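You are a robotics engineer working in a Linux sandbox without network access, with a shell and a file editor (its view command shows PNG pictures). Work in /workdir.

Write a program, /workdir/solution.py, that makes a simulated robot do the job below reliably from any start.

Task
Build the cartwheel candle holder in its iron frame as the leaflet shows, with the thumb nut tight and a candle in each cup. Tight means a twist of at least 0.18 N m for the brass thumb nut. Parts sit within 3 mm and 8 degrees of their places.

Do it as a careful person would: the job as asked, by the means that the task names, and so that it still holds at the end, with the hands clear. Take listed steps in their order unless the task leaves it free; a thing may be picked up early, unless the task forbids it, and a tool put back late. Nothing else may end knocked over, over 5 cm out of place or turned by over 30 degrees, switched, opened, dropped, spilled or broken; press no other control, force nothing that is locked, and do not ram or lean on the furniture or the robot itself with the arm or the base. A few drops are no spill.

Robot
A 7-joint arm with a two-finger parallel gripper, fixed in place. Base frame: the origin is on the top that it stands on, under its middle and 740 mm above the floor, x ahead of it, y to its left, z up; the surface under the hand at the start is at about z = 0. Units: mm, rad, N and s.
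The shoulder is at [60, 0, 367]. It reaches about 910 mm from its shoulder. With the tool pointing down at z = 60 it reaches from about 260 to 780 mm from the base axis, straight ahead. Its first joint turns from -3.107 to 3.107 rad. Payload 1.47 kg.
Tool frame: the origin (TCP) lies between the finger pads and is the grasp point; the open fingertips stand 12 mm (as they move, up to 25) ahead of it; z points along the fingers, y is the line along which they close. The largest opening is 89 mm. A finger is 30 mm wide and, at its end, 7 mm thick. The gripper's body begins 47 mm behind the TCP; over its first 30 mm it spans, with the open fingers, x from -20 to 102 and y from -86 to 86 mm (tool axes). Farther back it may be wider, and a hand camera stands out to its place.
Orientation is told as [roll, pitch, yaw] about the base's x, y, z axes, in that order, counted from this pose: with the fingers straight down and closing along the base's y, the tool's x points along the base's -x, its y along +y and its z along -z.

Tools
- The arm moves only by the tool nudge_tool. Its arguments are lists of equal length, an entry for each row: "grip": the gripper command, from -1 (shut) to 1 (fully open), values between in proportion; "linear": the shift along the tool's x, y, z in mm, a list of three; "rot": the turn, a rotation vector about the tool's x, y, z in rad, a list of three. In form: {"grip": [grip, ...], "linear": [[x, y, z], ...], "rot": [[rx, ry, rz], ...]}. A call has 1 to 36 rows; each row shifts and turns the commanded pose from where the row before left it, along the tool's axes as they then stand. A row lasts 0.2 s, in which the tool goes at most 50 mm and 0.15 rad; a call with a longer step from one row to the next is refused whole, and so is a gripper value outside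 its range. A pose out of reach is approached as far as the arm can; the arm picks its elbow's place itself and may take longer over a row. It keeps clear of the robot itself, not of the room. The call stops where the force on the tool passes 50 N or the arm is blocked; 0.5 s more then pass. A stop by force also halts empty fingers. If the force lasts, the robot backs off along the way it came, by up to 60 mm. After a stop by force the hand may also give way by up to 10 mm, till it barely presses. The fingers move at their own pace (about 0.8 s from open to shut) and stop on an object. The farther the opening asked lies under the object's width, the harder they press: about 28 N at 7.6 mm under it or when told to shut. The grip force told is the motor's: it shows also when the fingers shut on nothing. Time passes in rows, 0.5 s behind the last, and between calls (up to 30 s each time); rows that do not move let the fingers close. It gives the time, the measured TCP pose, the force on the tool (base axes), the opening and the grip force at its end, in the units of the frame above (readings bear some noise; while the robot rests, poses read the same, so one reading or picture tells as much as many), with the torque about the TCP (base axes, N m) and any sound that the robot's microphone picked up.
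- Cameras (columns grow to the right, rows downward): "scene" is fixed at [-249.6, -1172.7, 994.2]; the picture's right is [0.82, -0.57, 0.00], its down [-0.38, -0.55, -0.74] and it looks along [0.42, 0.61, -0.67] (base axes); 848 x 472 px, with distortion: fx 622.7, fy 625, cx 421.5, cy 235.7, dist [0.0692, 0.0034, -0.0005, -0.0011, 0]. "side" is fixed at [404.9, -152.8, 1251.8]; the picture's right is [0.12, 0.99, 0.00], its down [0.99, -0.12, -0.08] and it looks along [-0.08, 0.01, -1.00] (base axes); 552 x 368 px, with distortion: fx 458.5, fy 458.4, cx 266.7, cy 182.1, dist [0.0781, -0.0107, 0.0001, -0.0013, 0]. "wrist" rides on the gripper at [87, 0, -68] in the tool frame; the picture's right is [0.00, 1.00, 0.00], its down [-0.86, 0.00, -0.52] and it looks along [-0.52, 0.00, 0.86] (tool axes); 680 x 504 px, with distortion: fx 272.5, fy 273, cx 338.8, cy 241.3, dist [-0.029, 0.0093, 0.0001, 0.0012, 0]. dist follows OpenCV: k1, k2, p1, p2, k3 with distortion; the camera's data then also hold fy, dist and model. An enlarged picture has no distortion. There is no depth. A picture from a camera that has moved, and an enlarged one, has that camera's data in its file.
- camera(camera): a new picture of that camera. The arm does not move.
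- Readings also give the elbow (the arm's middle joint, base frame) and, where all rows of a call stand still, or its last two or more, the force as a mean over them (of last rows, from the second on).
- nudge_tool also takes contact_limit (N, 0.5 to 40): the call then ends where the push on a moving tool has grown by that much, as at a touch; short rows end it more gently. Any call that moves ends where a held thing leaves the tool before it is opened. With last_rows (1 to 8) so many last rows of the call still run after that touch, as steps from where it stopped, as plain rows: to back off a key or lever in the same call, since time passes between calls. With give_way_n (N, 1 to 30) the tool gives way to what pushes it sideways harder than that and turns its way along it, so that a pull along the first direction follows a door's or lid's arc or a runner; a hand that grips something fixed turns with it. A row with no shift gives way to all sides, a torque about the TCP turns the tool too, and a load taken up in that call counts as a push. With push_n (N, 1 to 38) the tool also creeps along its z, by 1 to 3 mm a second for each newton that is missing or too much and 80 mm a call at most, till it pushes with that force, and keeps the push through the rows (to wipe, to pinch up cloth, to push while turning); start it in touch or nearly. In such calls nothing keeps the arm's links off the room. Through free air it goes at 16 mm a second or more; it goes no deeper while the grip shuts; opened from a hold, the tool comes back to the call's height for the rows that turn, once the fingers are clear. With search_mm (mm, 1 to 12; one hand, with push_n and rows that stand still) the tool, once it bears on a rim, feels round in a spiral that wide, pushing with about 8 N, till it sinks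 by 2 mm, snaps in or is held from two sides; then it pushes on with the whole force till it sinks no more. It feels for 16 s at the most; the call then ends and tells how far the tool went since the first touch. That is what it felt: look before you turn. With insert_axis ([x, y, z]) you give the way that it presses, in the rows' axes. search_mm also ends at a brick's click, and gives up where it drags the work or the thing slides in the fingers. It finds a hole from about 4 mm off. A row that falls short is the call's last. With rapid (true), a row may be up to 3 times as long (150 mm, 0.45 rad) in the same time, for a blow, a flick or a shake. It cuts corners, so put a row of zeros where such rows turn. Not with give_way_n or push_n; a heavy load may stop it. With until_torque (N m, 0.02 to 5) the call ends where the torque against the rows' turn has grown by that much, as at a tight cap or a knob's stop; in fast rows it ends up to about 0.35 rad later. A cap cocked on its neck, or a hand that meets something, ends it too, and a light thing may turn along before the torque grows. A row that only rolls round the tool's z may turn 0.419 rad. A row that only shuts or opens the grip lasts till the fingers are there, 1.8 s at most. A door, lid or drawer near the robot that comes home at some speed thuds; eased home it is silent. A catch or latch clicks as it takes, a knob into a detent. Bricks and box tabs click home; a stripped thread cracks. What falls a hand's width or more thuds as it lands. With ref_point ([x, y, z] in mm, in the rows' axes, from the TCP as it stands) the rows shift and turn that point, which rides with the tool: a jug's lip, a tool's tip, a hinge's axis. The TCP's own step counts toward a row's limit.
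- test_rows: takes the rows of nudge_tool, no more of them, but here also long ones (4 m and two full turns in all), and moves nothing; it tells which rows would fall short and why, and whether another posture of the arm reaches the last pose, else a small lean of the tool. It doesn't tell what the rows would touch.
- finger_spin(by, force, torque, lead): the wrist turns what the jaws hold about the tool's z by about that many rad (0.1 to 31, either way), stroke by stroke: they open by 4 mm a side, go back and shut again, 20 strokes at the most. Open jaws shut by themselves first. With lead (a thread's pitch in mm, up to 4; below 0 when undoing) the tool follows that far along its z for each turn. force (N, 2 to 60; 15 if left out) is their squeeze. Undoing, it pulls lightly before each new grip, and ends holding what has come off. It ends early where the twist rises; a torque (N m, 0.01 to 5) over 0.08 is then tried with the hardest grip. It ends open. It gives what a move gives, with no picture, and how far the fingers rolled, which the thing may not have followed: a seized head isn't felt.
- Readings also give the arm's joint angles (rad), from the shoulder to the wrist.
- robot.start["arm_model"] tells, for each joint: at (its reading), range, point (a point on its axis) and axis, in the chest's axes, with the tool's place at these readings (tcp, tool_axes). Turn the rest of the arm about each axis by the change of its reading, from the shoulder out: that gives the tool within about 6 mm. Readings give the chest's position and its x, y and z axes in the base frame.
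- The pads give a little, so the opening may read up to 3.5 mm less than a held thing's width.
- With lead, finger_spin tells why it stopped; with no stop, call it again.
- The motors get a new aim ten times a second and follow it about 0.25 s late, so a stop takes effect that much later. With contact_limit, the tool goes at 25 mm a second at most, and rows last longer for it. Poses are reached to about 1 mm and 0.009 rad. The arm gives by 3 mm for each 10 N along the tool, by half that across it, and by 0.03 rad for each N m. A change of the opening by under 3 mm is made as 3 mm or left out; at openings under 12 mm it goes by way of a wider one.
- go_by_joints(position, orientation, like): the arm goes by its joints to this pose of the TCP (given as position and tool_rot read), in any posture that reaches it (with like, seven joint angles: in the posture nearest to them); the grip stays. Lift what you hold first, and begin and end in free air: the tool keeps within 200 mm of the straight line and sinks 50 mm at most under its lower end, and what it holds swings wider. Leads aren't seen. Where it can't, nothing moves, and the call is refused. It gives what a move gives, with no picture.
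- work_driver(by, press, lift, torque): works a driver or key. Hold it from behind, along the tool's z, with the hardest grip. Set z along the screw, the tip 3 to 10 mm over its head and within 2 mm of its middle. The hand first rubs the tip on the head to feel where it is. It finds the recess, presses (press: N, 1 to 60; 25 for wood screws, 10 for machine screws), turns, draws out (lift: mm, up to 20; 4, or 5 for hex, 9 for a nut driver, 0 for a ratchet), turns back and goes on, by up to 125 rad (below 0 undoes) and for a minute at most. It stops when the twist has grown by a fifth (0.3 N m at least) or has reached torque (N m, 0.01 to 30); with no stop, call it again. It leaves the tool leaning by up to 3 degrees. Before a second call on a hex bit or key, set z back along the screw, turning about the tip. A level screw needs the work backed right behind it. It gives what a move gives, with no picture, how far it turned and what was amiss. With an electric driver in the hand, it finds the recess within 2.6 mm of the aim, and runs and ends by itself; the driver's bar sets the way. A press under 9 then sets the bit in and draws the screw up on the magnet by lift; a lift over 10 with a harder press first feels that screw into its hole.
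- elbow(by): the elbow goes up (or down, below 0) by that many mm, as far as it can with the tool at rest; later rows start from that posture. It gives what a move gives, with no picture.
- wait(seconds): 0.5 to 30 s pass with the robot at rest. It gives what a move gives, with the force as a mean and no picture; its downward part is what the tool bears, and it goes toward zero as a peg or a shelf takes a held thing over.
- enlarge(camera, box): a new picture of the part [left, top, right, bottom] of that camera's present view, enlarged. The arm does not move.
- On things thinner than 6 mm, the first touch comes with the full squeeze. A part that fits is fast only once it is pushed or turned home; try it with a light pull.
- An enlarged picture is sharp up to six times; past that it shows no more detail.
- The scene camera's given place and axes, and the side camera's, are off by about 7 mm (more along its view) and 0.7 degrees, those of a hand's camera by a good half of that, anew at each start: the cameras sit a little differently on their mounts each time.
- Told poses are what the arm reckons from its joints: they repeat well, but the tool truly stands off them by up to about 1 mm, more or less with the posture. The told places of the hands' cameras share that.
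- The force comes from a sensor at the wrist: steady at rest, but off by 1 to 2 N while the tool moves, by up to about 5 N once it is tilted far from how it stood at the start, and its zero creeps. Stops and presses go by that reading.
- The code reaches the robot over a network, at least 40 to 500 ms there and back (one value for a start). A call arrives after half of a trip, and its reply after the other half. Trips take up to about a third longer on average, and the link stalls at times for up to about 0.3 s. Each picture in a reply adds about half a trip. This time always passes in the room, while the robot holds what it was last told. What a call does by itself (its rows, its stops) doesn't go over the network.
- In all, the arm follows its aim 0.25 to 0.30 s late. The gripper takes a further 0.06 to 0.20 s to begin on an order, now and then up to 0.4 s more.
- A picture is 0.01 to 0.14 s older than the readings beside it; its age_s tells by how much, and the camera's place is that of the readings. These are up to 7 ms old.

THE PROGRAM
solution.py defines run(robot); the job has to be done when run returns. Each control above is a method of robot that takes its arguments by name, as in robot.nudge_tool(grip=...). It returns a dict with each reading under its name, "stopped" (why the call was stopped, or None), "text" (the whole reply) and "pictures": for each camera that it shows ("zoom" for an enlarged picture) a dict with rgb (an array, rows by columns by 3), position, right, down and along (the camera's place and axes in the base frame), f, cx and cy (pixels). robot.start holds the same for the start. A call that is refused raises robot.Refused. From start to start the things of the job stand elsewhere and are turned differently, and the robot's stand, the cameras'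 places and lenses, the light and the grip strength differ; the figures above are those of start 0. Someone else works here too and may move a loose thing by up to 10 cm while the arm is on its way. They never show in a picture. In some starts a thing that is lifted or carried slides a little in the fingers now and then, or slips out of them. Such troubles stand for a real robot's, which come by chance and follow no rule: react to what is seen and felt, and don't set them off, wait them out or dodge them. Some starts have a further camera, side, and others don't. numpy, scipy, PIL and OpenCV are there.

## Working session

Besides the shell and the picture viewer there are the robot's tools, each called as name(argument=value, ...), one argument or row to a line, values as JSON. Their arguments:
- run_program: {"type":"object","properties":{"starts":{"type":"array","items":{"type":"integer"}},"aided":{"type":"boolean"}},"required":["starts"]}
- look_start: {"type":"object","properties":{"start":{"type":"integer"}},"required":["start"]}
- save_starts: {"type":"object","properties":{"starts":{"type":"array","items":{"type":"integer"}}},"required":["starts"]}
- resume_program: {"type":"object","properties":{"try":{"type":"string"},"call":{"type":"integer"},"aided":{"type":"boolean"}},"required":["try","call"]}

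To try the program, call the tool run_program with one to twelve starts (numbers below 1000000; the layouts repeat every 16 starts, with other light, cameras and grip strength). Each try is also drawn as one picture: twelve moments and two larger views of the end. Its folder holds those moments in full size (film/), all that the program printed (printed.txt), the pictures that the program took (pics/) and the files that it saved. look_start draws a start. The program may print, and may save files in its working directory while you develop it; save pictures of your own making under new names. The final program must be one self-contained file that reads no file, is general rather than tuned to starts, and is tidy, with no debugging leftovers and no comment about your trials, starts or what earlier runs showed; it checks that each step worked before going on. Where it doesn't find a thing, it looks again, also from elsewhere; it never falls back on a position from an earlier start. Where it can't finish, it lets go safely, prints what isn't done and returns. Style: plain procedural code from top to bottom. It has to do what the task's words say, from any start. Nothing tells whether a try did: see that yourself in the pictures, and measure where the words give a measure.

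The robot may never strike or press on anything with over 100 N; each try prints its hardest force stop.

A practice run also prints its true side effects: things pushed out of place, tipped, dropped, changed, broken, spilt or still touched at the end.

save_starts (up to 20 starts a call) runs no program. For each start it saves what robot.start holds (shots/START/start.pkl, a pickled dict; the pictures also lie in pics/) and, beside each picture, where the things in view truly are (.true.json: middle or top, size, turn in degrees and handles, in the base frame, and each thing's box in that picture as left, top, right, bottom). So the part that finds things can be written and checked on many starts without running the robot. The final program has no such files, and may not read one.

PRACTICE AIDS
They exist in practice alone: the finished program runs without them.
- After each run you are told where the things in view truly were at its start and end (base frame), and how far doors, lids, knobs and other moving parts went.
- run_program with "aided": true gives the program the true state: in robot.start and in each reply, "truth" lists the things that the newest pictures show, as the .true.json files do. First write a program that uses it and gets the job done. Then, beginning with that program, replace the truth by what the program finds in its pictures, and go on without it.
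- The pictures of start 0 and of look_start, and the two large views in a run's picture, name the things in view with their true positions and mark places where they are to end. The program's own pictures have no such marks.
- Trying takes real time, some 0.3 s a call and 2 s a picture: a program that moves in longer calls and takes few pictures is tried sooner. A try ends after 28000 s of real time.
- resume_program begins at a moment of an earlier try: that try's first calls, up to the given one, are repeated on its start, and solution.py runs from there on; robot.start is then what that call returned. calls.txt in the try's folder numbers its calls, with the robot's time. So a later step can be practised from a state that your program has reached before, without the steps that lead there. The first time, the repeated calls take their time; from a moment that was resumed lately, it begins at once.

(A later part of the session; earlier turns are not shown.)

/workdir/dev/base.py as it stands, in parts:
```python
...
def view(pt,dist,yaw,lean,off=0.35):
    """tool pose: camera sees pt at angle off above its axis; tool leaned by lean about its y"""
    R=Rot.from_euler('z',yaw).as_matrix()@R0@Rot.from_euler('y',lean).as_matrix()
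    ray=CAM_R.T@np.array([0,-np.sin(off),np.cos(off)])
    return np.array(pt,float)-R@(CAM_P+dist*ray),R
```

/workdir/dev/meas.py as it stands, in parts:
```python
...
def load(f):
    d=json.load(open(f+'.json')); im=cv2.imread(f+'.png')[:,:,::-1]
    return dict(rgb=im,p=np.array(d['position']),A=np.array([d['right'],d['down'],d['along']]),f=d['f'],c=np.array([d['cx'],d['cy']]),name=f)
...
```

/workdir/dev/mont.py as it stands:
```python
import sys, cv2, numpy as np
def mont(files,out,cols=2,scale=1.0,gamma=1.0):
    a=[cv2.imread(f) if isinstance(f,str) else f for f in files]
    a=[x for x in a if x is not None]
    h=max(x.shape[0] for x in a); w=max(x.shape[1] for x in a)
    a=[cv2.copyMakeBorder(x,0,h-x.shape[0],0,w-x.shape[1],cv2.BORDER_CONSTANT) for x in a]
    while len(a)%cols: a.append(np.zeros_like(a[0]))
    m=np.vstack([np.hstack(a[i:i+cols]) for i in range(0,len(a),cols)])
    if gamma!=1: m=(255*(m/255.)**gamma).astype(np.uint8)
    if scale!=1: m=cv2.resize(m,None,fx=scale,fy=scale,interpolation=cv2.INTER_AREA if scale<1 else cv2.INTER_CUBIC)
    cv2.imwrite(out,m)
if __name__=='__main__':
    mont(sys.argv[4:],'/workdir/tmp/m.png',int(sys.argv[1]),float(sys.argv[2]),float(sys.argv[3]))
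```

View /workdir/tmp/m1.png

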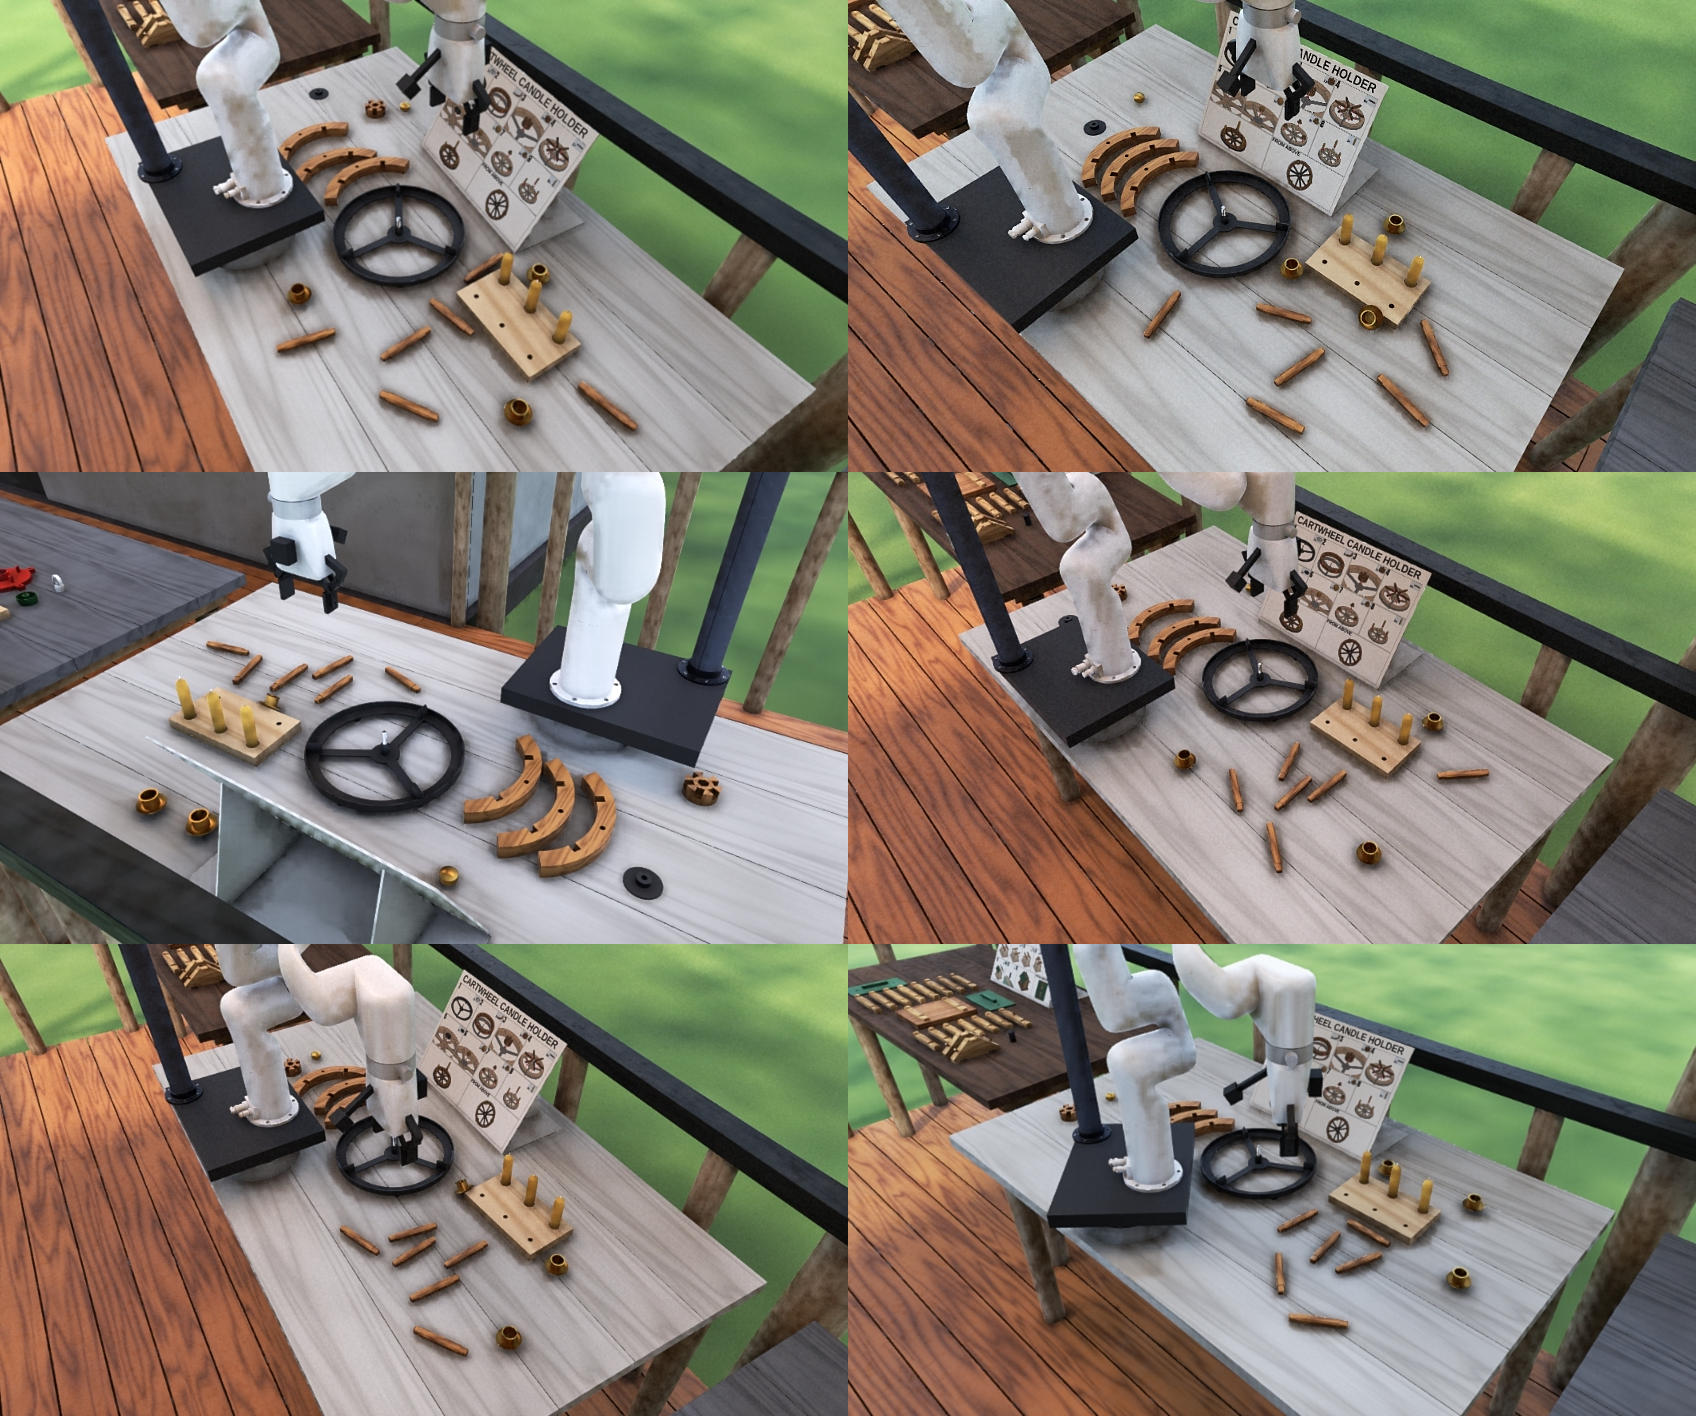

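View /workdir/tmp/m2.png

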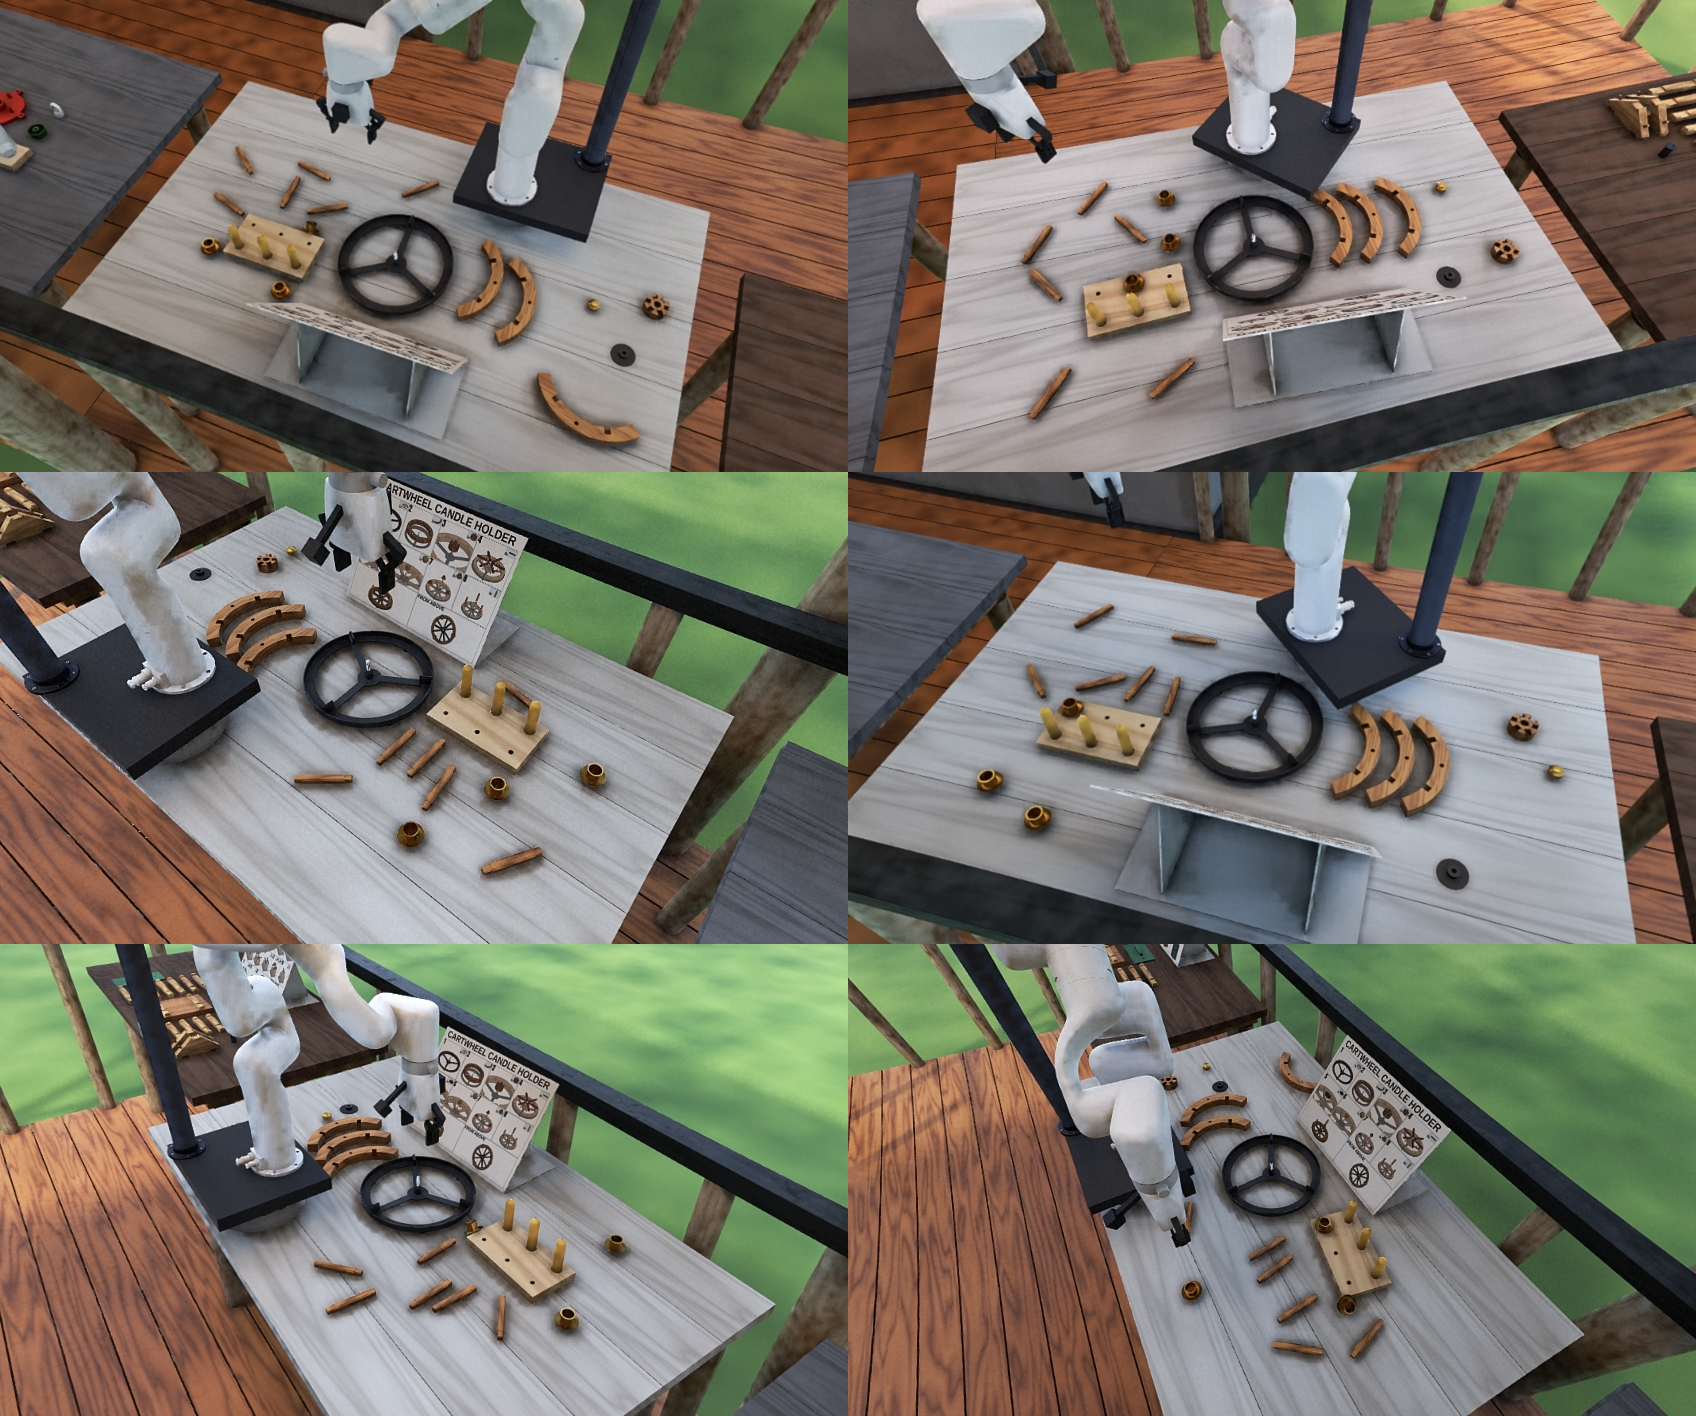

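View /workdir/tmp/m3.png

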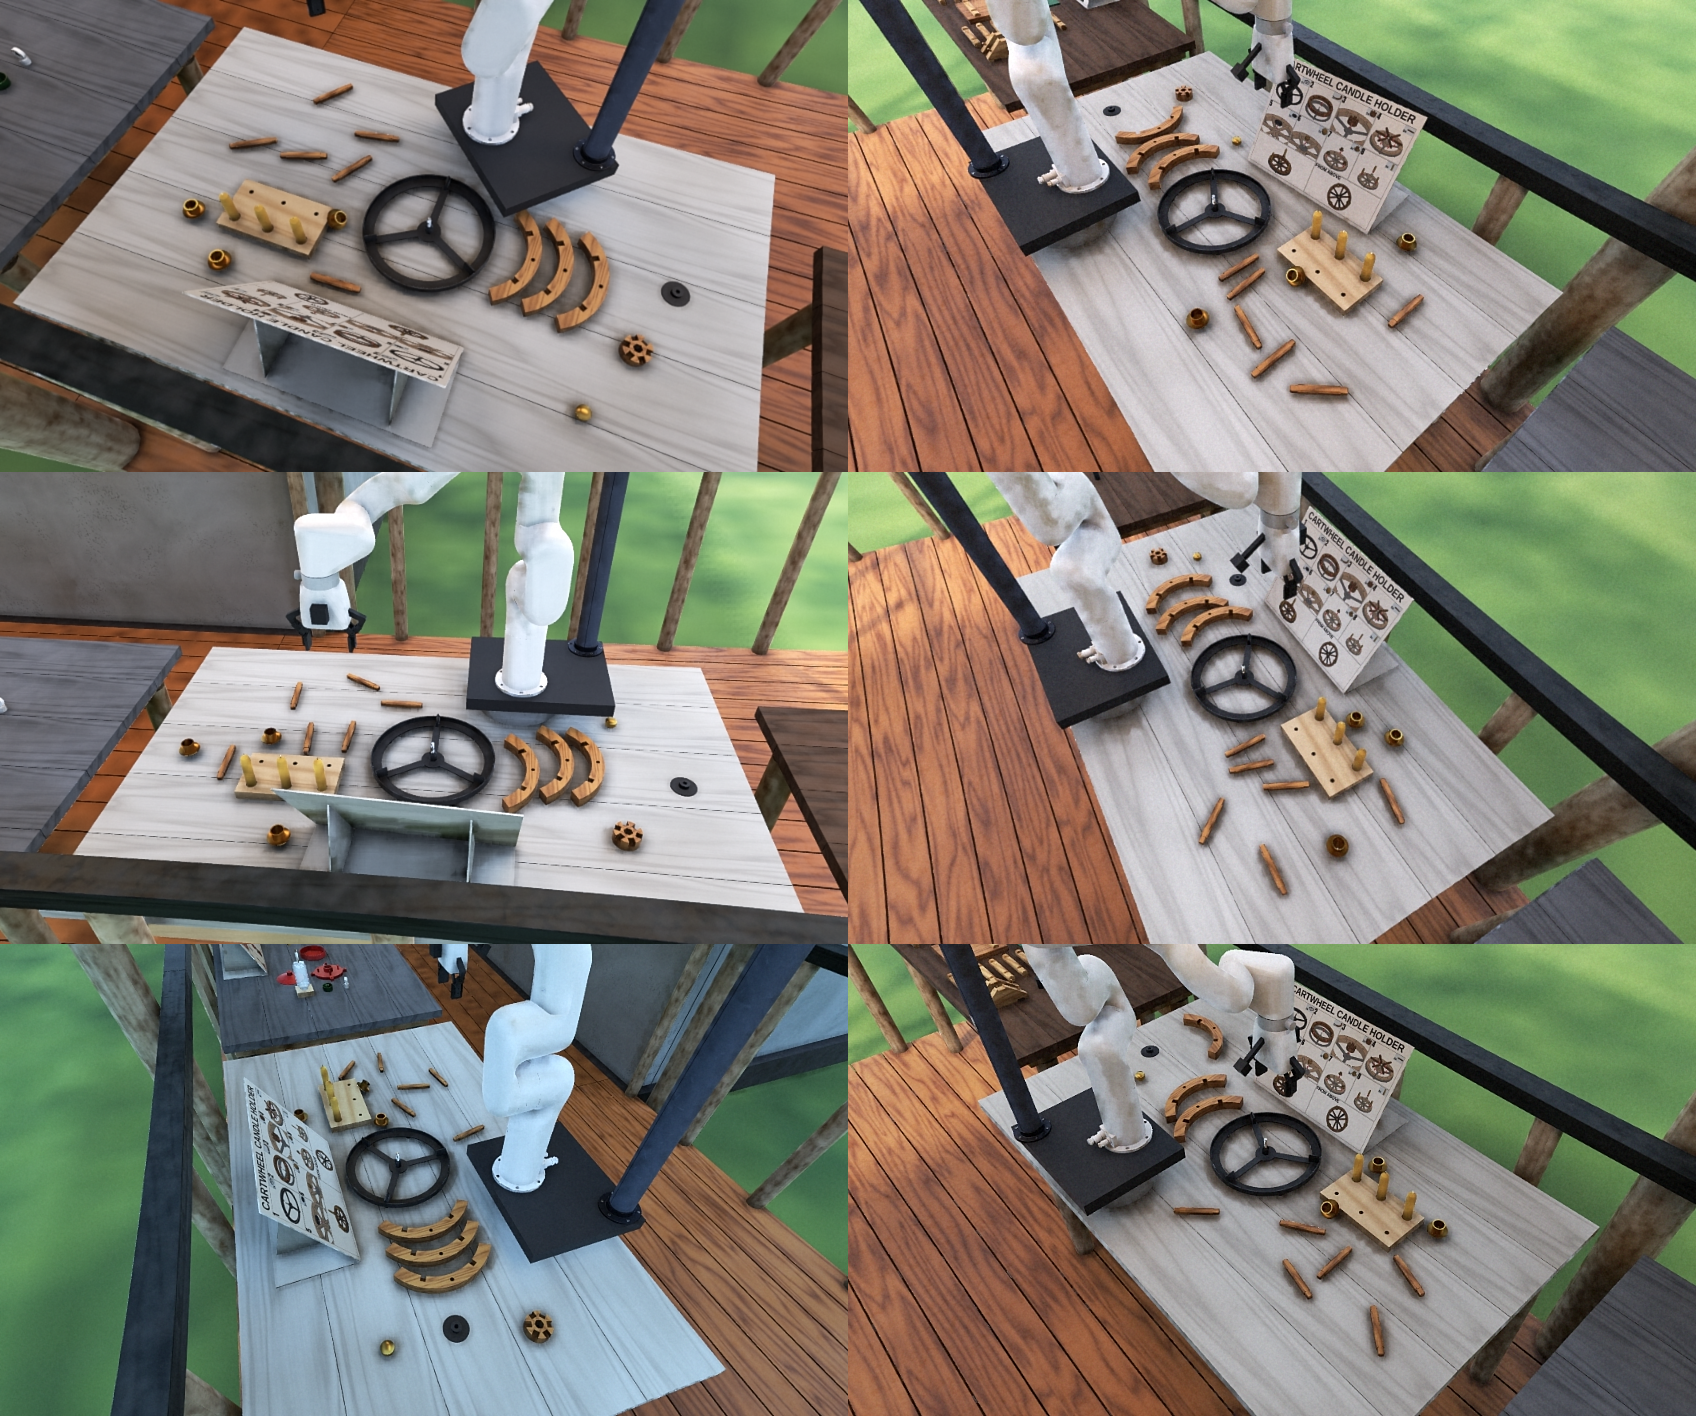

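```bash
cd /workdir && ls runs/005_start0/*.png | tr '\n' ' '; python3 dev/mont.py 3 0.8 0.6 runs/005_start0/{div0,div2,postside0,nut0,nut1,wash0,cup1,candle1,spoke1}.png; python3 - <<'E'
import pickle,glob
for s in [0,1,3,6,8,13,15,18,23,28]:
    d=pickle.load(open(f'shots/{s}/start.pkl','rb'))
    w=d['pictures']['wrist']
    print(s,d['chest position'],d['arm_model']['point'][0],d['position'],d['tool_rot'],w['f'],w['cx'],w['cy'],w['rgb'].shape,list(d['pictures']))
E
```

```text
runs/005_start0/candle1.png runs/005_start0/candle2.png runs/005_start0/cup1.png runs/005_start0/div0.png runs/005_start0/div1.png runs/005_start0/div2.png runs/005_start0/div3.png runs/005_start0/film.png runs/005_start0/hub0.png runs/005_start0/hub1.png runs/005_start0/nut0.png runs/005_start0/nut1.png runs/005_start0/postside.png runs/005_start0/postside2.png runs/005_start0/rim0.png runs/005_start0/rim0a.png runs/005_start0/rim0b.png runs/005_start0/rim0c.png runs/005_start0/rim1.png runs/005_start0/rim1a.png runs/005_start0/spoke0.png runs/005_start0/spoke1.png runs/005_start0/spoke2.png runs/005_start0/wash0.png runs/005_start0/wash1.png 0 [-0.1, -0.1, 367.1] [60.0, 0.0, 0.0] [462.3, -7.5, 280.8] [0.002, 0.0, 0.001] 272.5 338.8 241.3 (504, 680, 3) ['scene', 'wrist', 'side']
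1 [-0.1, 0.1, 367.1] [60.0, 0.0, 0.0] [348.3, -276.5, 347.4] [0.0, 0.0, 0.002] 272.5 338.8 241.3 (504, 680, 3) ['scene', 'wrist', 'side']
3 [-0.0, -0.1, 367.0] [60.0, 0.0, 0.0] [274.7, -450.3, 257.6] [0.0, 0.0, 0.002] 272.5 338.8 241.3 (504, 680, 3) ['scene', 'wrist', 'side']
6 [-0.1, 0.0, 367.0] [60.0, 0.0, 0.0] [334.5, -186.7, 318.0] [-0.002, 0.0, 0.003] 272.5 338.8 241.3 (504, 680, 3) ['scene', 'wrist', 'side']
8 [0.1, -0.1, 367.1] [60.0, 0.0, 0.0] [482.5, -217.9, 338.3] [-0.001, 0.0, 0.0] 272.5 338.8 241.3 (504, 680, 3) ['scene', 'wrist', 'side']
13 [0.0, -0.1, 367.0] [60.0, 0.0, 0.0] [362.3, -241.9, 350.5] [-0.002, -0.002, 0.002] 272.5 338.8 241.3 (504, 680, 3) ['scene', 'wrist', 'side']
15 [-0.1, -0.0, 367.2] [60.0, 0.0, 0.0] [186.7, -432.0, 273.1] [0.0, 0.0, 0.0] 272.5 338.8 241.3 (504, 680, 3) ['scene', 'wrist', 'side']
18 [0.0, -0.1, 366.8] [60.0, 0.0, 0.0] [48.7, -510.6, 331.6] [-0.002, 0.0, 0.0] 272.5 338.8 241.3 (504, 680, 3) ['scene', 'wrist', 'side']
23 [0.1, 0.0, 367.0] [60.0, 0.0, 0.0] [327.1, -253.3, 280.9] [-0.002, -0.002, 0.0] 272.5 338.8 241.3 (504, 680, 3) ['scene', 'wrist', 'side']
28 [0.0, 0.0, 367.0] [60.0, 0.0, 0.0] [438.3, -148.6, 330.2] [0.0, 0.0, 0.002] 272.5 338.8 241.3 (504, 680, 3) ['scene', 'wrist', 'side'][ WARN:0@0.022] global loadsave.cpp:275 findDecoder imread_('runs/005_start0/postside0.png'): can't open/read file: check file path/integrity
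```

View /workdir/tmp/m.png

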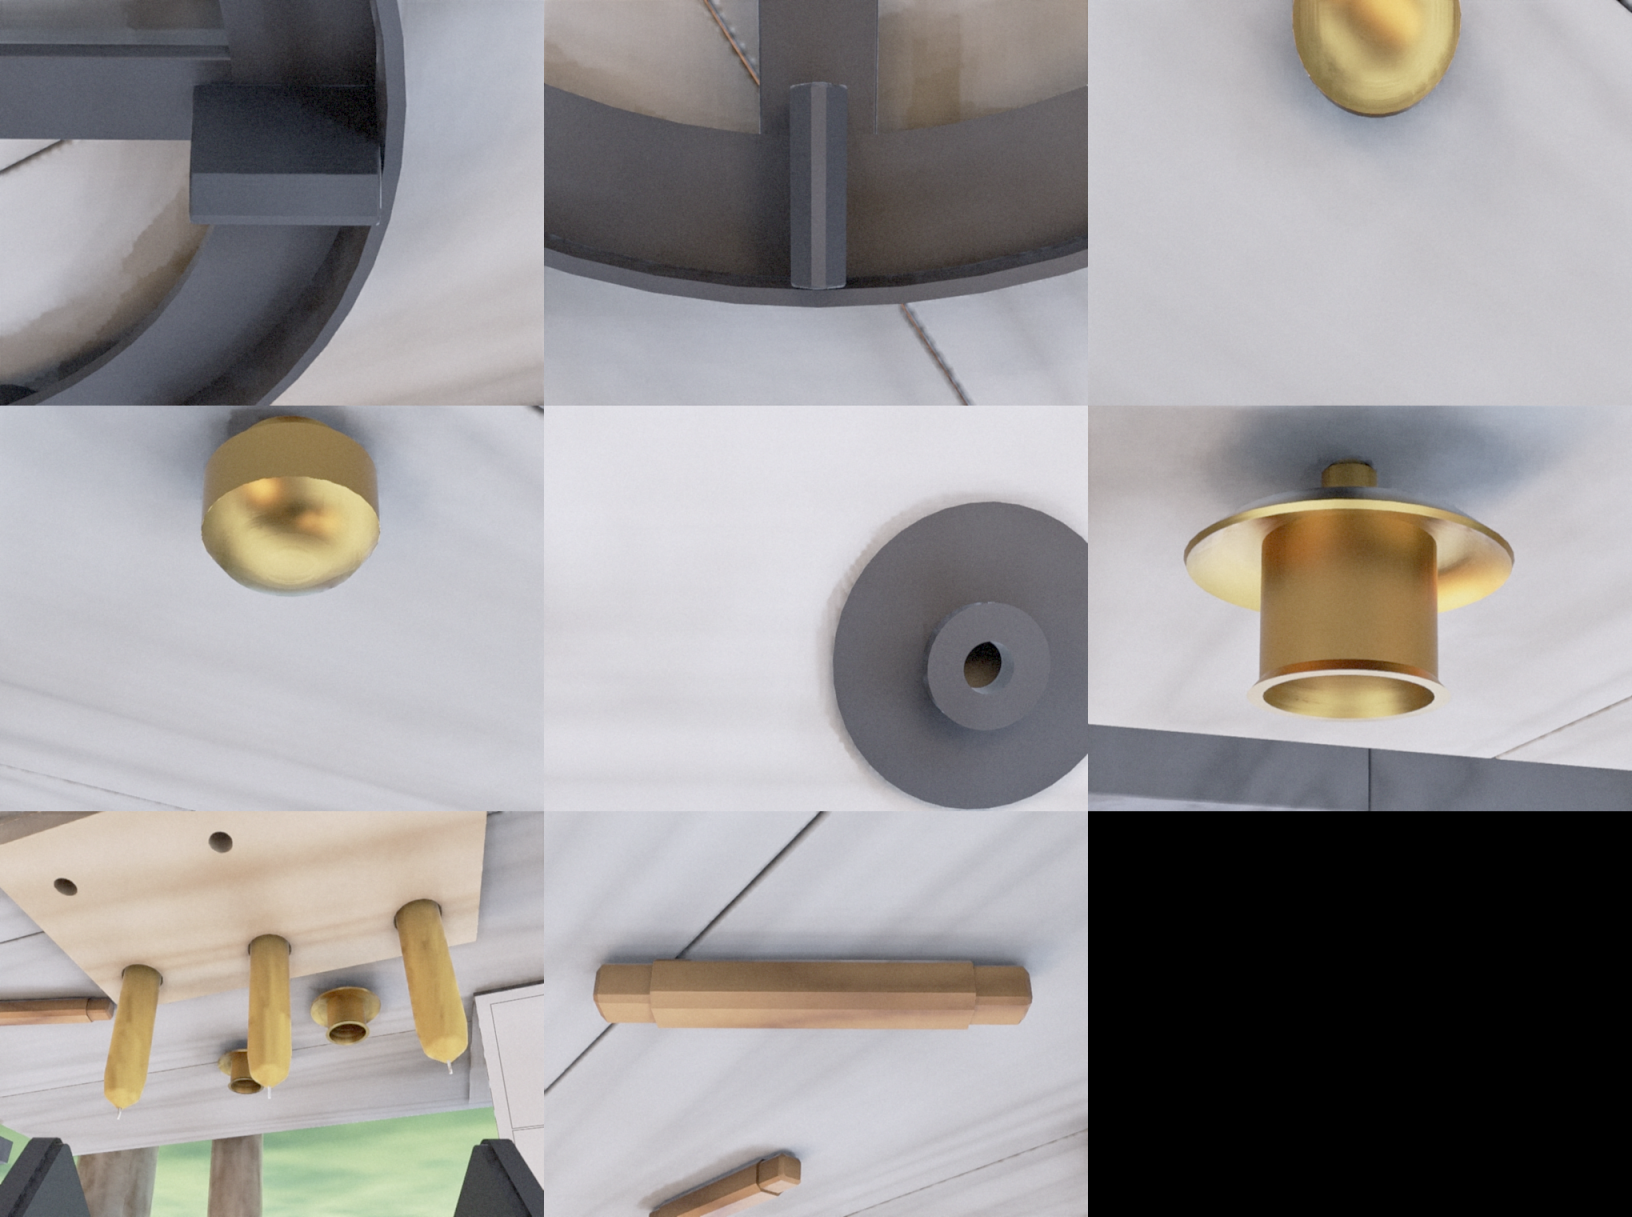

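```bash
mkdir -p /workdir/dev/src && cd /workdir && cat > dev/src/a_head.py <<'E'
from types import SimpleNamespace as Record

import cv2
import numpy as np
from scipy.spatial.transform import Rotation

PI = np.pi
X, Y, Z = np.eye(3)
DOWN = np.diag([-1.0, 1.0, -1.0, 1.0])      # fingers straight down, closing along the base's y

S = Record()                                # everything known about the robot and the table


class Trouble(Exception):
    """A step did not work."""


# ---------------------------------------------------------------- poses (4 x 4 matrices, mm)

def shift(x=0.0, y=0.0, z=0.0):
    T = np.eye(4)
    T[:3, 3] = x, y, z
    return T


def turn(vector):
    T = np.eye(4)
    T[:3, :3] = cv2.Rodrigues(np.array(vector, float))[0]
    return T


def flat(x, y, z, yaw):
    return shift(x, y, z) @ turn(yaw * Z)


def inverse(T):
    return np.linalg.inv(T)


def apply(T, points):
    return points @ T[:3, :3].T + T[:3, 3]


def rotvec(T):
    return Rotation.from_matrix(T[:3, :3]).as_rotvec()


def norm(v):
    return np.linalg.norm(v, axis=-1)


def unit(v):
    return v / np.maximum(norm(v), 1e-9)[..., None]


def wrap(angle, period=2 * PI):
    return (angle + period / 2) % period - period / 2


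def heading(T):
    return np.arctan2(T[1, 0], T[0, 0])


def between(A, B, step, angle):
    """Poses on the straight way from A to B, without A."""
    way, spin = B[:3, 3] - A[:3, 3], rotvec(inverse(A) @ B)
    n = int(max(1, np.ceil(norm(way) / step), np.ceil(norm(spin) / angle)))
    return [shift(*way * k / n) @ A @ turn(spin * k / n) for k in range(1, n + 1)]


E
cat > dev/src/b_arm.py <<'E'
# ---------------------------------------------------------------- the arm's kinematics

def read_arm_model():
    model, chest = S.robot.start["arm_model"], np.array(S.robot.start["chest position"])
    tool = shift(*(chest + model["tcp"]))
    tool[:3, :3] = Rotation.from_matrix(np.array(model["tool_axes"]).T).as_matrix()
    S.arm = Record(at=np.array(model["at"]), points=chest + model["point"], tool=tool,
                   axes=unit(np.array(model["axis"])), limits=np.array(model["range"]) + [0.1, -0.1])
    S.shoulder = S.arm.points[0]


def forward(q):
    """The tool's pose at the joint angles q, and each joint's place and axis."""
    T, points, axes = np.eye(4), [], []
    for point, axis, angle in zip(S.arm.points, S.arm.axes, q - S.arm.at):
        points.append(apply(T, point))
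        axes.append(T[:3, :3] @ axis)
        step = turn(axis * angle)
        step[:3, 3] = point - step[:3, :3] @ point
        T = T @ step
    return T @ S.arm.tool, np.array(points), np.array(axes)


def posture(T, q=None):
    """Joint angles for the tool pose T, near q or else with the elbow up; None if out of reach."""
    low, high = S.arm.limits.T
    if q is None:
        wrist = apply(T, -250 * Z) - S.shoulder
        q = np.array([np.arctan2(wrist[1], wrist[0]), 0.1, 0, 1.7, 0, 1.3, 0])
        q[6] = heading(inverse(forward(q)[0]) @ T)
    q = np.clip(q, low, high)
    for _ in range(40):
        now, points, axes = forward(q)
        error = np.r_[(T - now)[:3, 3] / 300, rotvec(T @ inverse(now))]
        if norm(error) < 2e-4:
            return q
        J = np.c_[np.cross(axes, now[:3, 3] - points) / 300, axes].T
        ease = np.array([1, 1, 0.05, 1, 1, 1, 1])
        for _ in range(2):
            step = ease * (J.T @ np.linalg.solve(J * ease @ J.T + 1e-4 * np.eye(6), error))
            ease = ease * ((q + step > low) & (q + step < high) | (q > low) & (q < high))
        q = np.clip(q + step * min(1, 0.4 / np.abs(step).max(initial=1e-9)), low, high)
    return None


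# ---------------------------------------------------------------- the robot's controls

def note(reply):
    """Keeps the readings of a reply."""
    S.tool = shift(*reply["position"])
    S.tool[:3, :3] = Rotation.from_euler("xyz", reply["tool_rot"]).as_matrix() @ DOWN[:3, :3]
    S.joints = np.array(reply["joint angles"])
    S.gap, S.force = reply["finger_gap"], np.array(reply["ft_force"])
    return reply


def rows_for(poses):
    steps = [inverse(A) @ B for A, B in zip([S.aim] + poses, poses)]
    return dict(grip=[float(np.clip(S.opening / 44.4 - 1, -1, 1))] * len(steps),
                linear=[step[:3, 3].tolist() for step in steps],
                rot=[rotvec(step).tolist() for step in steps])


def follow(poses, **options):
    """Moves the tool through the poses, a row each. Returns why it stopped short, or None."""
    for first in range(0, len(poses), 36):
        some = poses[first:first + 36]
        stopped = note(S.robot.nudge_tool(**rows_for(some), **options))["stopped"]
        S.aim = S.tool if stopped else some[-1]
        if stopped:
            return stopped
    return None


def move(T, step=40.0, **options):
    return follow(between(S.aim, T, step, 0.14), **options)


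def set_posture(T, q):
    angles = Rotation.from_matrix((T @ DOWN)[:3, :3]).as_euler("xyz")
    reply = note(S.robot.go_by_joints(position=T[:3, 3].tolist(), orientation=angles.tolist(), like=q.tolist()))
    S.aim = S.tool if reply["stopped"] else T
    return reply["stopped"]


E
cat > dev/build.py <<'E'
import sys,glob
# usage: build.py [extra files...]  -> solution.py
src=''.join(open(f).read() for f in sorted(glob.glob('/workdir/dev/src/*.py')))
for f in sys.argv[1:]: src+='\n\n'+open(f).read()
open('/workdir/solution.py','w').write(src.rstrip()+'\n')
print(len(src.splitlines()),'lines')
E
cat > dev/lib.py <<'E'
import glob,pickle,sys,json
for _f in sorted(glob.glob('/workdir/dev/src/*.py')): exec(compile(open(_f).read(),_f,'exec'))
np.set_printoptions(precision=2,suppress=True,linewidth=160)
def offline(start=0):
    S.robot=Record(start=pickle.load(open(f'/workdir/shots/{start}/start.pkl','rb')))
    read_arm_model()
E
cat > tmp/t1.py <<'E'
exec(open('/workdir/dev/lib.py').read())
import time
offline(0)
for r in [150,170,200,250,400,600,700,720,740]:
  for yaw in [0,1.57,3.14]:
    T=flat(60+r,0,30,yaw)@DOWN
    t=time.time(); q=posture(T); print(r,yaw,q,round(time.time()-t,3))
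for r,l in [(760,.3),(800,.5),(820,.7),(830,.8),(300,.8),(200,-.4)]:
    T=flat(60+r,0,25,0)@turn(-l*Y)@turn(PI*Z)@DOWN
    print(r,l,T[:3,2],posture(T))
for z in [400,450,500,550]:
  for r in [400,480]:
    T=flat(60+r,0,z,PI/2)@DOWN@turn(0.26*Y)
    print(z,r,T[:3,2],T[:3,0],posture(T))
E
python3 tmp/t1.py
```

```text
150 0 [ 1.09  1.17 -1.05  3.05 -1.08 -1.12 -1.96] 0.022
150 1.57 [ 1.08  1.15 -1.04  3.05 -1.08 -1.1   2.73] 0.005
150 3.14 [ 1.07  1.15 -1.04  3.05 -1.08 -1.1   1.16] 0.006
170 0 [-0.28  0.38  0.03  2.78 -2.55  0.02 -0.84] 0.008
170 1.57 [ 0.83  0.74 -0.98  3.05 -1.08 -0.69  2.53] 0.007
170 3.14 [ 0.83  0.74 -0.98  3.05 -1.08 -0.69  0.96] 0.007
200 0 [ 0.38  0.4  -0.57  3.05 -0.72 -0.32 -2.6 ] 0.007
200 1.57 [-0.33  0.38  0.49  3.06  0.62 -0.31  1.11] 0.008
200 3.14 [-0.33  0.38  0.49  3.06  0.61 -0.31 -0.46] 0.008
250 0 [ 0.05  0.34 -0.14  2.94 -0.33 -0.14 -2.89] 0.007
250 1.57 [-0.    0.33  0.    2.95  0.   -0.14  1.57] 0.005
250 3.14 [-0.    0.33  0.    2.95  0.   -0.14  0.  ] 0.005
400 0 [-0.47  0.55  0.35  2.42 -0.73  0.27 -2.6 ] 0.004
400 1.57 [0.   0.5  0.   2.46 0.   0.18 1.57] 0.004
400 3.14 [0.   0.5  0.   2.46 0.   0.18 0.  ] 0.004
600 0 [-0.32  0.95  0.38  1.6  -0.49  0.69 -2.84] 0.003
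600 1.57 [ 0.    0.89 -0.    1.63  0.    0.62  1.57] 0.003
600 3.14 [ 0.    0.89 -0.    1.62  0.    0.62  0.  ] 0.004
700 0 [-0.21  1.33  0.45  0.86 -0.51  1.04 -2.95] 0.004
700 1.57 [ 0.    1.28 -0.    0.88  0.    0.99  1.57] 0.004
700 3.14 [-0.    1.28 -0.    0.88  0.    0.99  0.  ] 0.003
720 0 None 0.017
720 1.57 None 0.015
720 3.14 None 0.021
740 0 None 0.022
740 1.57 None 0.018
740 3.14 None 0.017
760 0.3 [ 0.3   0.   -0.96] [-0.    1.32 -0.    0.91  0.    0.61 -0.  ]
800 0.5 [ 0.48  0.   -0.88] [-0.    1.43 -0.    0.8   0.    0.41 -0.  ]
820 0.7 [ 0.64  0.   -0.76] [-0.    1.5  -0.    0.8   0.    0.14 -0.  ]
830 0.8 [ 0.72  0.   -0.7 ] [-0.    1.58 -0.    0.72  0.    0.04 -0.  ]
300 0.8 [ 0.72  0.   -0.7 ] [-1.54  1.9   0.65  2.86 -0.17 -1.55 -1.74]
200 -0.4 [-0.39  0.   -0.92] [ 0.    0.35  0.    2.8   0.    0.4  -0.  ]
400 400 [-0.   -0.26 -0.97] [-0.   -0.97  0.26] [ 0.15 -0.25 -0.    2.1  -0.27  1.33  1.79]
400 480 [-0.   -0.26 -0.97] [-0.   -0.97  0.26] [ 0.12  0.02 -0.    1.82 -0.27  1.34  1.76]
450 400 [-0.   -0.26 -0.97] [-0.   -0.97  0.26] [ 0.16 -0.25 -0.    1.96 -0.26  1.47  1.76]
450 480 [-0.   -0.26 -0.97] [-0.   -0.97  0.26] [ 0.13  0.02 -0.    1.68 -0.26  1.48  1.73]
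500 400 [-0.   -0.26 -0.97] [-0.   -0.97  0.26] [ 0.16 -0.22 -0.    1.79 -0.26  1.61  1.73]
500 480 [-0.   -0.26 -0.97] [-0.   -0.97  0.26] [ 0.14  0.05 -0.    1.5  -0.26  1.62  1.7 ]
550 400 [-0.   -0.26 -0.97] [-0.   -0.97  0.26] [ 0.17 -0.17 -0.    1.6  -0.26  1.75  1.69]
550 480 [-0.   -0.26 -0.97] [-0.   -0.97  0.26] [ 0.14  0.11 -0.    1.28 -0.26  1.78  1.66]
```

```bash
cd /workdir && cat runs/004_start0/frame0.json; echo; ls runs/007_start0/pics | head -5; cat runs/007_start0/pics/$(ls runs/007_start0/pics | grep json | sed -n 5p); cat shots/0/pics/000_side.true.json | head -c 700
cat > dev/src/c_cam.py <<'E'
# ---------------------------------------------------------------- the wrist camera

def read_camera_model():
    picture = S.robot.start["pictures"]["wrist"]
    S.lens = Record(size=np.array(picture["rgb"].shape[1::-1]), f=picture["f"],
                    centre=np.array([picture["cx"], picture["cy"]]))
    S.mount = inverse(S.tool) @ told_camera(picture)
    S.mount_error = np.eye(4)


def told_camera(picture):
    T = shift(*picture["position"])
    T[:3, :3] = Rotation.from_matrix(np.array([picture[k] for k in ("right", "down", "along")]).T).as_matrix()
    return T


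def photograph(box):
    """An enlarged picture of this part of the wrist camera's view."""
    picture = S.robot.enlarge(camera="wrist", box=[int(round(b)) for b in box])["pictures"]["zoom"]
    return Record(rgb=np.array(picture["rgb"]), told=told_camera(picture), f=picture["f"], tool=S.tool, gap=S.gap,
                  centre=np.array([picture["cx"], picture["cy"]]))


def pose_to_see(point, distance, yaw, slant=0.0):
    """The tool pose that has the point in the clear upper half of the picture, seen at this slant from above."""
    camera = flat(*point, yaw - PI / 2) @ turn((PI + slant) * X) @ shift(z=-distance) @ turn(-0.28 * X)
    return camera @ inverse(S.mount)


E
cat > dev/exp_survey.py <<'E'
def run(robot):
    S.robot=robot; note(robot.start); S.aim=S.tool; S.opening=88.8
    read_arm_model(); read_camera_model()
    fr=[t for t in robot.start['truth'] if 'frame' in str(t)]
    print(fr[:1])
    move(shift(z=430-S.tool[2,3])@S.tool)
    for az in np.radians(np.arange(-100,111,30)):
        p=np.array([60+490*np.cos(az),490*np.sin(az),0])
        T=pose_to_see(p,590,az+PI/2)
        q=posture(T); t0=0
        r=set_posture(T,q)
        print(round(np.degrees(az)),r,np.round(q,2),np.round(S.joints-q,3),np.round((inverse(T)@S.tool)[:3,3],1))
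        photograph([150,0,530,283])
E
cat > tmp/t1.py <<'E'
exec(open('/workdir/dev/lib.py').read())
offline(0); note(S.robot.start); read_camera_model(); print(S.mount)
for az in np.radians(np.arange(-100,111,30)):
    p=np.array([60+490*np.cos(az),490*np.sin(az),0])
    T=pose_to_see(p,590,az+PI/2); print(T[:3,3],T[:3,2],T[:3,0],(T@S.mount)[:3,3],posture(T))
print(pose_to_see([400,0,0],300,0,0.3))
E
python3 tmp/t1.py
```

```text
{"position": [263.2, -169.0, 342.8], "right": [0.0075, 1.0, 0.0086], "down": [0.8554, -0.0108, 0.5178], "along": [0.5178, 0.0035, -0.8554], "f": 489.9, "cx": 344.6, "cy": 436.2, "age_s": 0.041}
000_scene.json
000_scene.png
000_side.json
000_side.png
000_wrist.json
{"position": [212.5, -533.7, 146.1], "right": [0.8109, -0.5852, -0.0021], "down": [-0.0869, -0.124, 0.9885], "along": [-0.5787, -0.8014, -0.1513], "f": 450.7, "cx": 339.3, "cy": 69.1, "age_s": 0.033}{"time_s": 0.0, "things": [{"name": "iron wheel frame", "centre": [327.0, -168.0, 32.0], "size": [289.0, 289.0, 63.0], "yaw": -5.0, "tilt": 0, "foot_top_z": [0.0, 63.0], "box": [203, 137, 311, 244]}, {"name": "curved rim piece", "centre": [345.0, 56.0, 13.0], "size": [79.0, 238.0, 26.0], "yaw": 91.0, "tilt": 0, "foot_top_z": [0.0, 26.0], "box": [319, 143, 350, 171]}, {"name": "brass candle cup", "centre": [560.0, -526.0, 18.0], "size": [48.0, 48.0, 36.0], "yaw": 137.0, "tilt": 0, "foot_top_z": [0.0, 36.0], "box": [123, 285, 142, 305]}, {"name": "beeswax candle", "centre": [430.0, -385.0, 56.0], "size": [22.0, 22.0, 102.0], "yaw": -90.0, "tilt": 0, "foot_top_z": [5.0, 107.0], "box": [171, 234[[ -0.    -0.86  -0.52  87.1 ]
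 [  1.    -0.    -0.    -0.48]
 [  0.    -0.52   0.86 -67.1 ]
 [  0.     0.     0.     1.  ]]
[ -90.69 -471.66  502.44] [ 0.26 -0.05 -0.97] [ 0.95 -0.17  0.26] [ -25.09 -482.56  590.  ] [-2.01  0.14  0.    1.37  0.26  1.69 -1.82]
[ 165.33 -483.82  502.44] [ 0.25  0.09 -0.97] [0.91 0.33 0.26] [ 227.59 -460.45  590.  ] [-1.49  0.14  0.    1.37  0.26  1.69 -1.82]
[ 393.13 -366.33  502.44] [ 0.17  0.2  -0.97] [0.62 0.74 0.26] [ 435.36 -314.97  590.  ] [-0.96  0.15  0.    1.37  0.26  1.69 -1.82]
[ 531.66 -150.69  502.44] [ 0.05  0.26 -0.97] [0.17 0.95 0.26] [542.56 -85.09 590.  ] [-0.44  0.15  0.    1.37  0.26  1.69 -1.82]
[543.82 105.33 502.44] [-0.09  0.25 -0.97] [-0.33  0.91  0.26] [520.45 167.59 590.  ] [ 0.08  0.15  0.    1.37  0.26  1.69 -1.82]
[426.33 333.13 502.44] [-0.2   0.17 -0.97] [-0.74  0.62  0.26] [374.97 375.36 590.  ] [ 0.61  0.15  0.    1.37  0.26  1.69 -1.82]
[210.69 471.66 502.44] [-0.26  0.05 -0.97] [-0.95  0.17  0.26] [145.09 482.56 590.  ] [ 1.13  0.15  0.    1.37  0.26  1.69 -1.82]
[-45.33 483.82 502.44] [-0.25 -0.09 -0.97] [-0.91 -0.33  0.26] [-107.59  460.45  590.  ] [ 1.65  0.15  0.    1.37  0.26  1.69 -1.82]
[[  0.84   0.     0.54 273.69]
 [  0.    -1.    -0.    -0.67]
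 [  0.54   0.    -0.84 183.3 ]
 [  0.     0.     0.     1.  ]]
```

```bash
cd /workdir && sed -i 's/turn((PI + slant) \* X)/turn((PI - slant) * X)/' dev/src/c_cam.py && cat > dev/exp_survey.py <<'E'
def run(robot):
    S.robot=robot; note(robot.start); S.aim=S.tool; S.opening=88.8
    read_arm_model(); read_camera_model()
    tr=robot.start['truth']
    tr=tr if isinstance(tr,list) else tr.get('things',tr)
    fr=[t for t in tr if 'frame' in t['name']][0]['centre']
    move(shift(z=430-S.tool[2,3])@S.tool)
    log=[]
    def shot(T,box):
        q=posture(T); t0=S.t if hasattr(S,'t') else 0
        r=set_posture(T,q)
        v=photograph(box); log.append(dict(vars(v)))
        print(r,np.round(S.joints-q,3),np.round((inverse(T)@S.tool)[:3,3],1),np.round((inverse(S.tool)@v.told)[:3,3],1))
    for az in np.radians(np.arange(-100,111,30)):
        p=np.array([60+490*np.cos(az),490*np.sin(az),0])
        shot(pose_to_see(p,590,az+PI/2),[150,0,530,283])
    az=np.arctan2(fr[1],fr[0]-60)
    shot(pose_to_see([fr[0],fr[1],0],480,az+2.4),[150,0,530,283])
    for a in (2.2,0.8,-0.8,-2.2):
        shot(pose_to_see([fr[0],fr[1],20],340,az+a,0.2),[150,0,530,283])
    import pickle
    pickle.dump(log,open('views.pkl','wb'))
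    if DEAD:
        T=flat(fr[0]+60,fr[1],150,az+PI)@DOWN
        set_posture(T,posture(T))
        np.set_printoptions(precision=2,suppress=True,linewidth=160)
        def show(n):
            print(n,(S.tool-T)[:3,3],(S.tool-S.aim)[:3,3],1000*rotvec(S.tool@inverse(S.aim)),1000*(S.joints-q0))
        q0=S.joints
        show('start')
        for D,n in ((shift(0.4),'x'),(shift(0,0.4),'y'),(turn(.003*Z),'yaw')):
            for k in (1,1,1,1,1,-1,-1,-1,-1,-1):
                A=S.aim; B=(D if k>0 else inverse(D)); 
                P=shift(*A[:3,3])@B@shift(*-A[:3,3])@A
                move(P); show(n)
        for k in range(4):
            move(shift(z=-8)@S.aim); show('down')
        for k in range(2):
            move(shift(z=16)@S.aim); show('up')
        robot.wait(seconds=2); note(robot.wait(seconds=1)); show('wait')
DEAD=True
E
python3 dev/build.py dev/exp_survey.py
```

```text
227 lines
```

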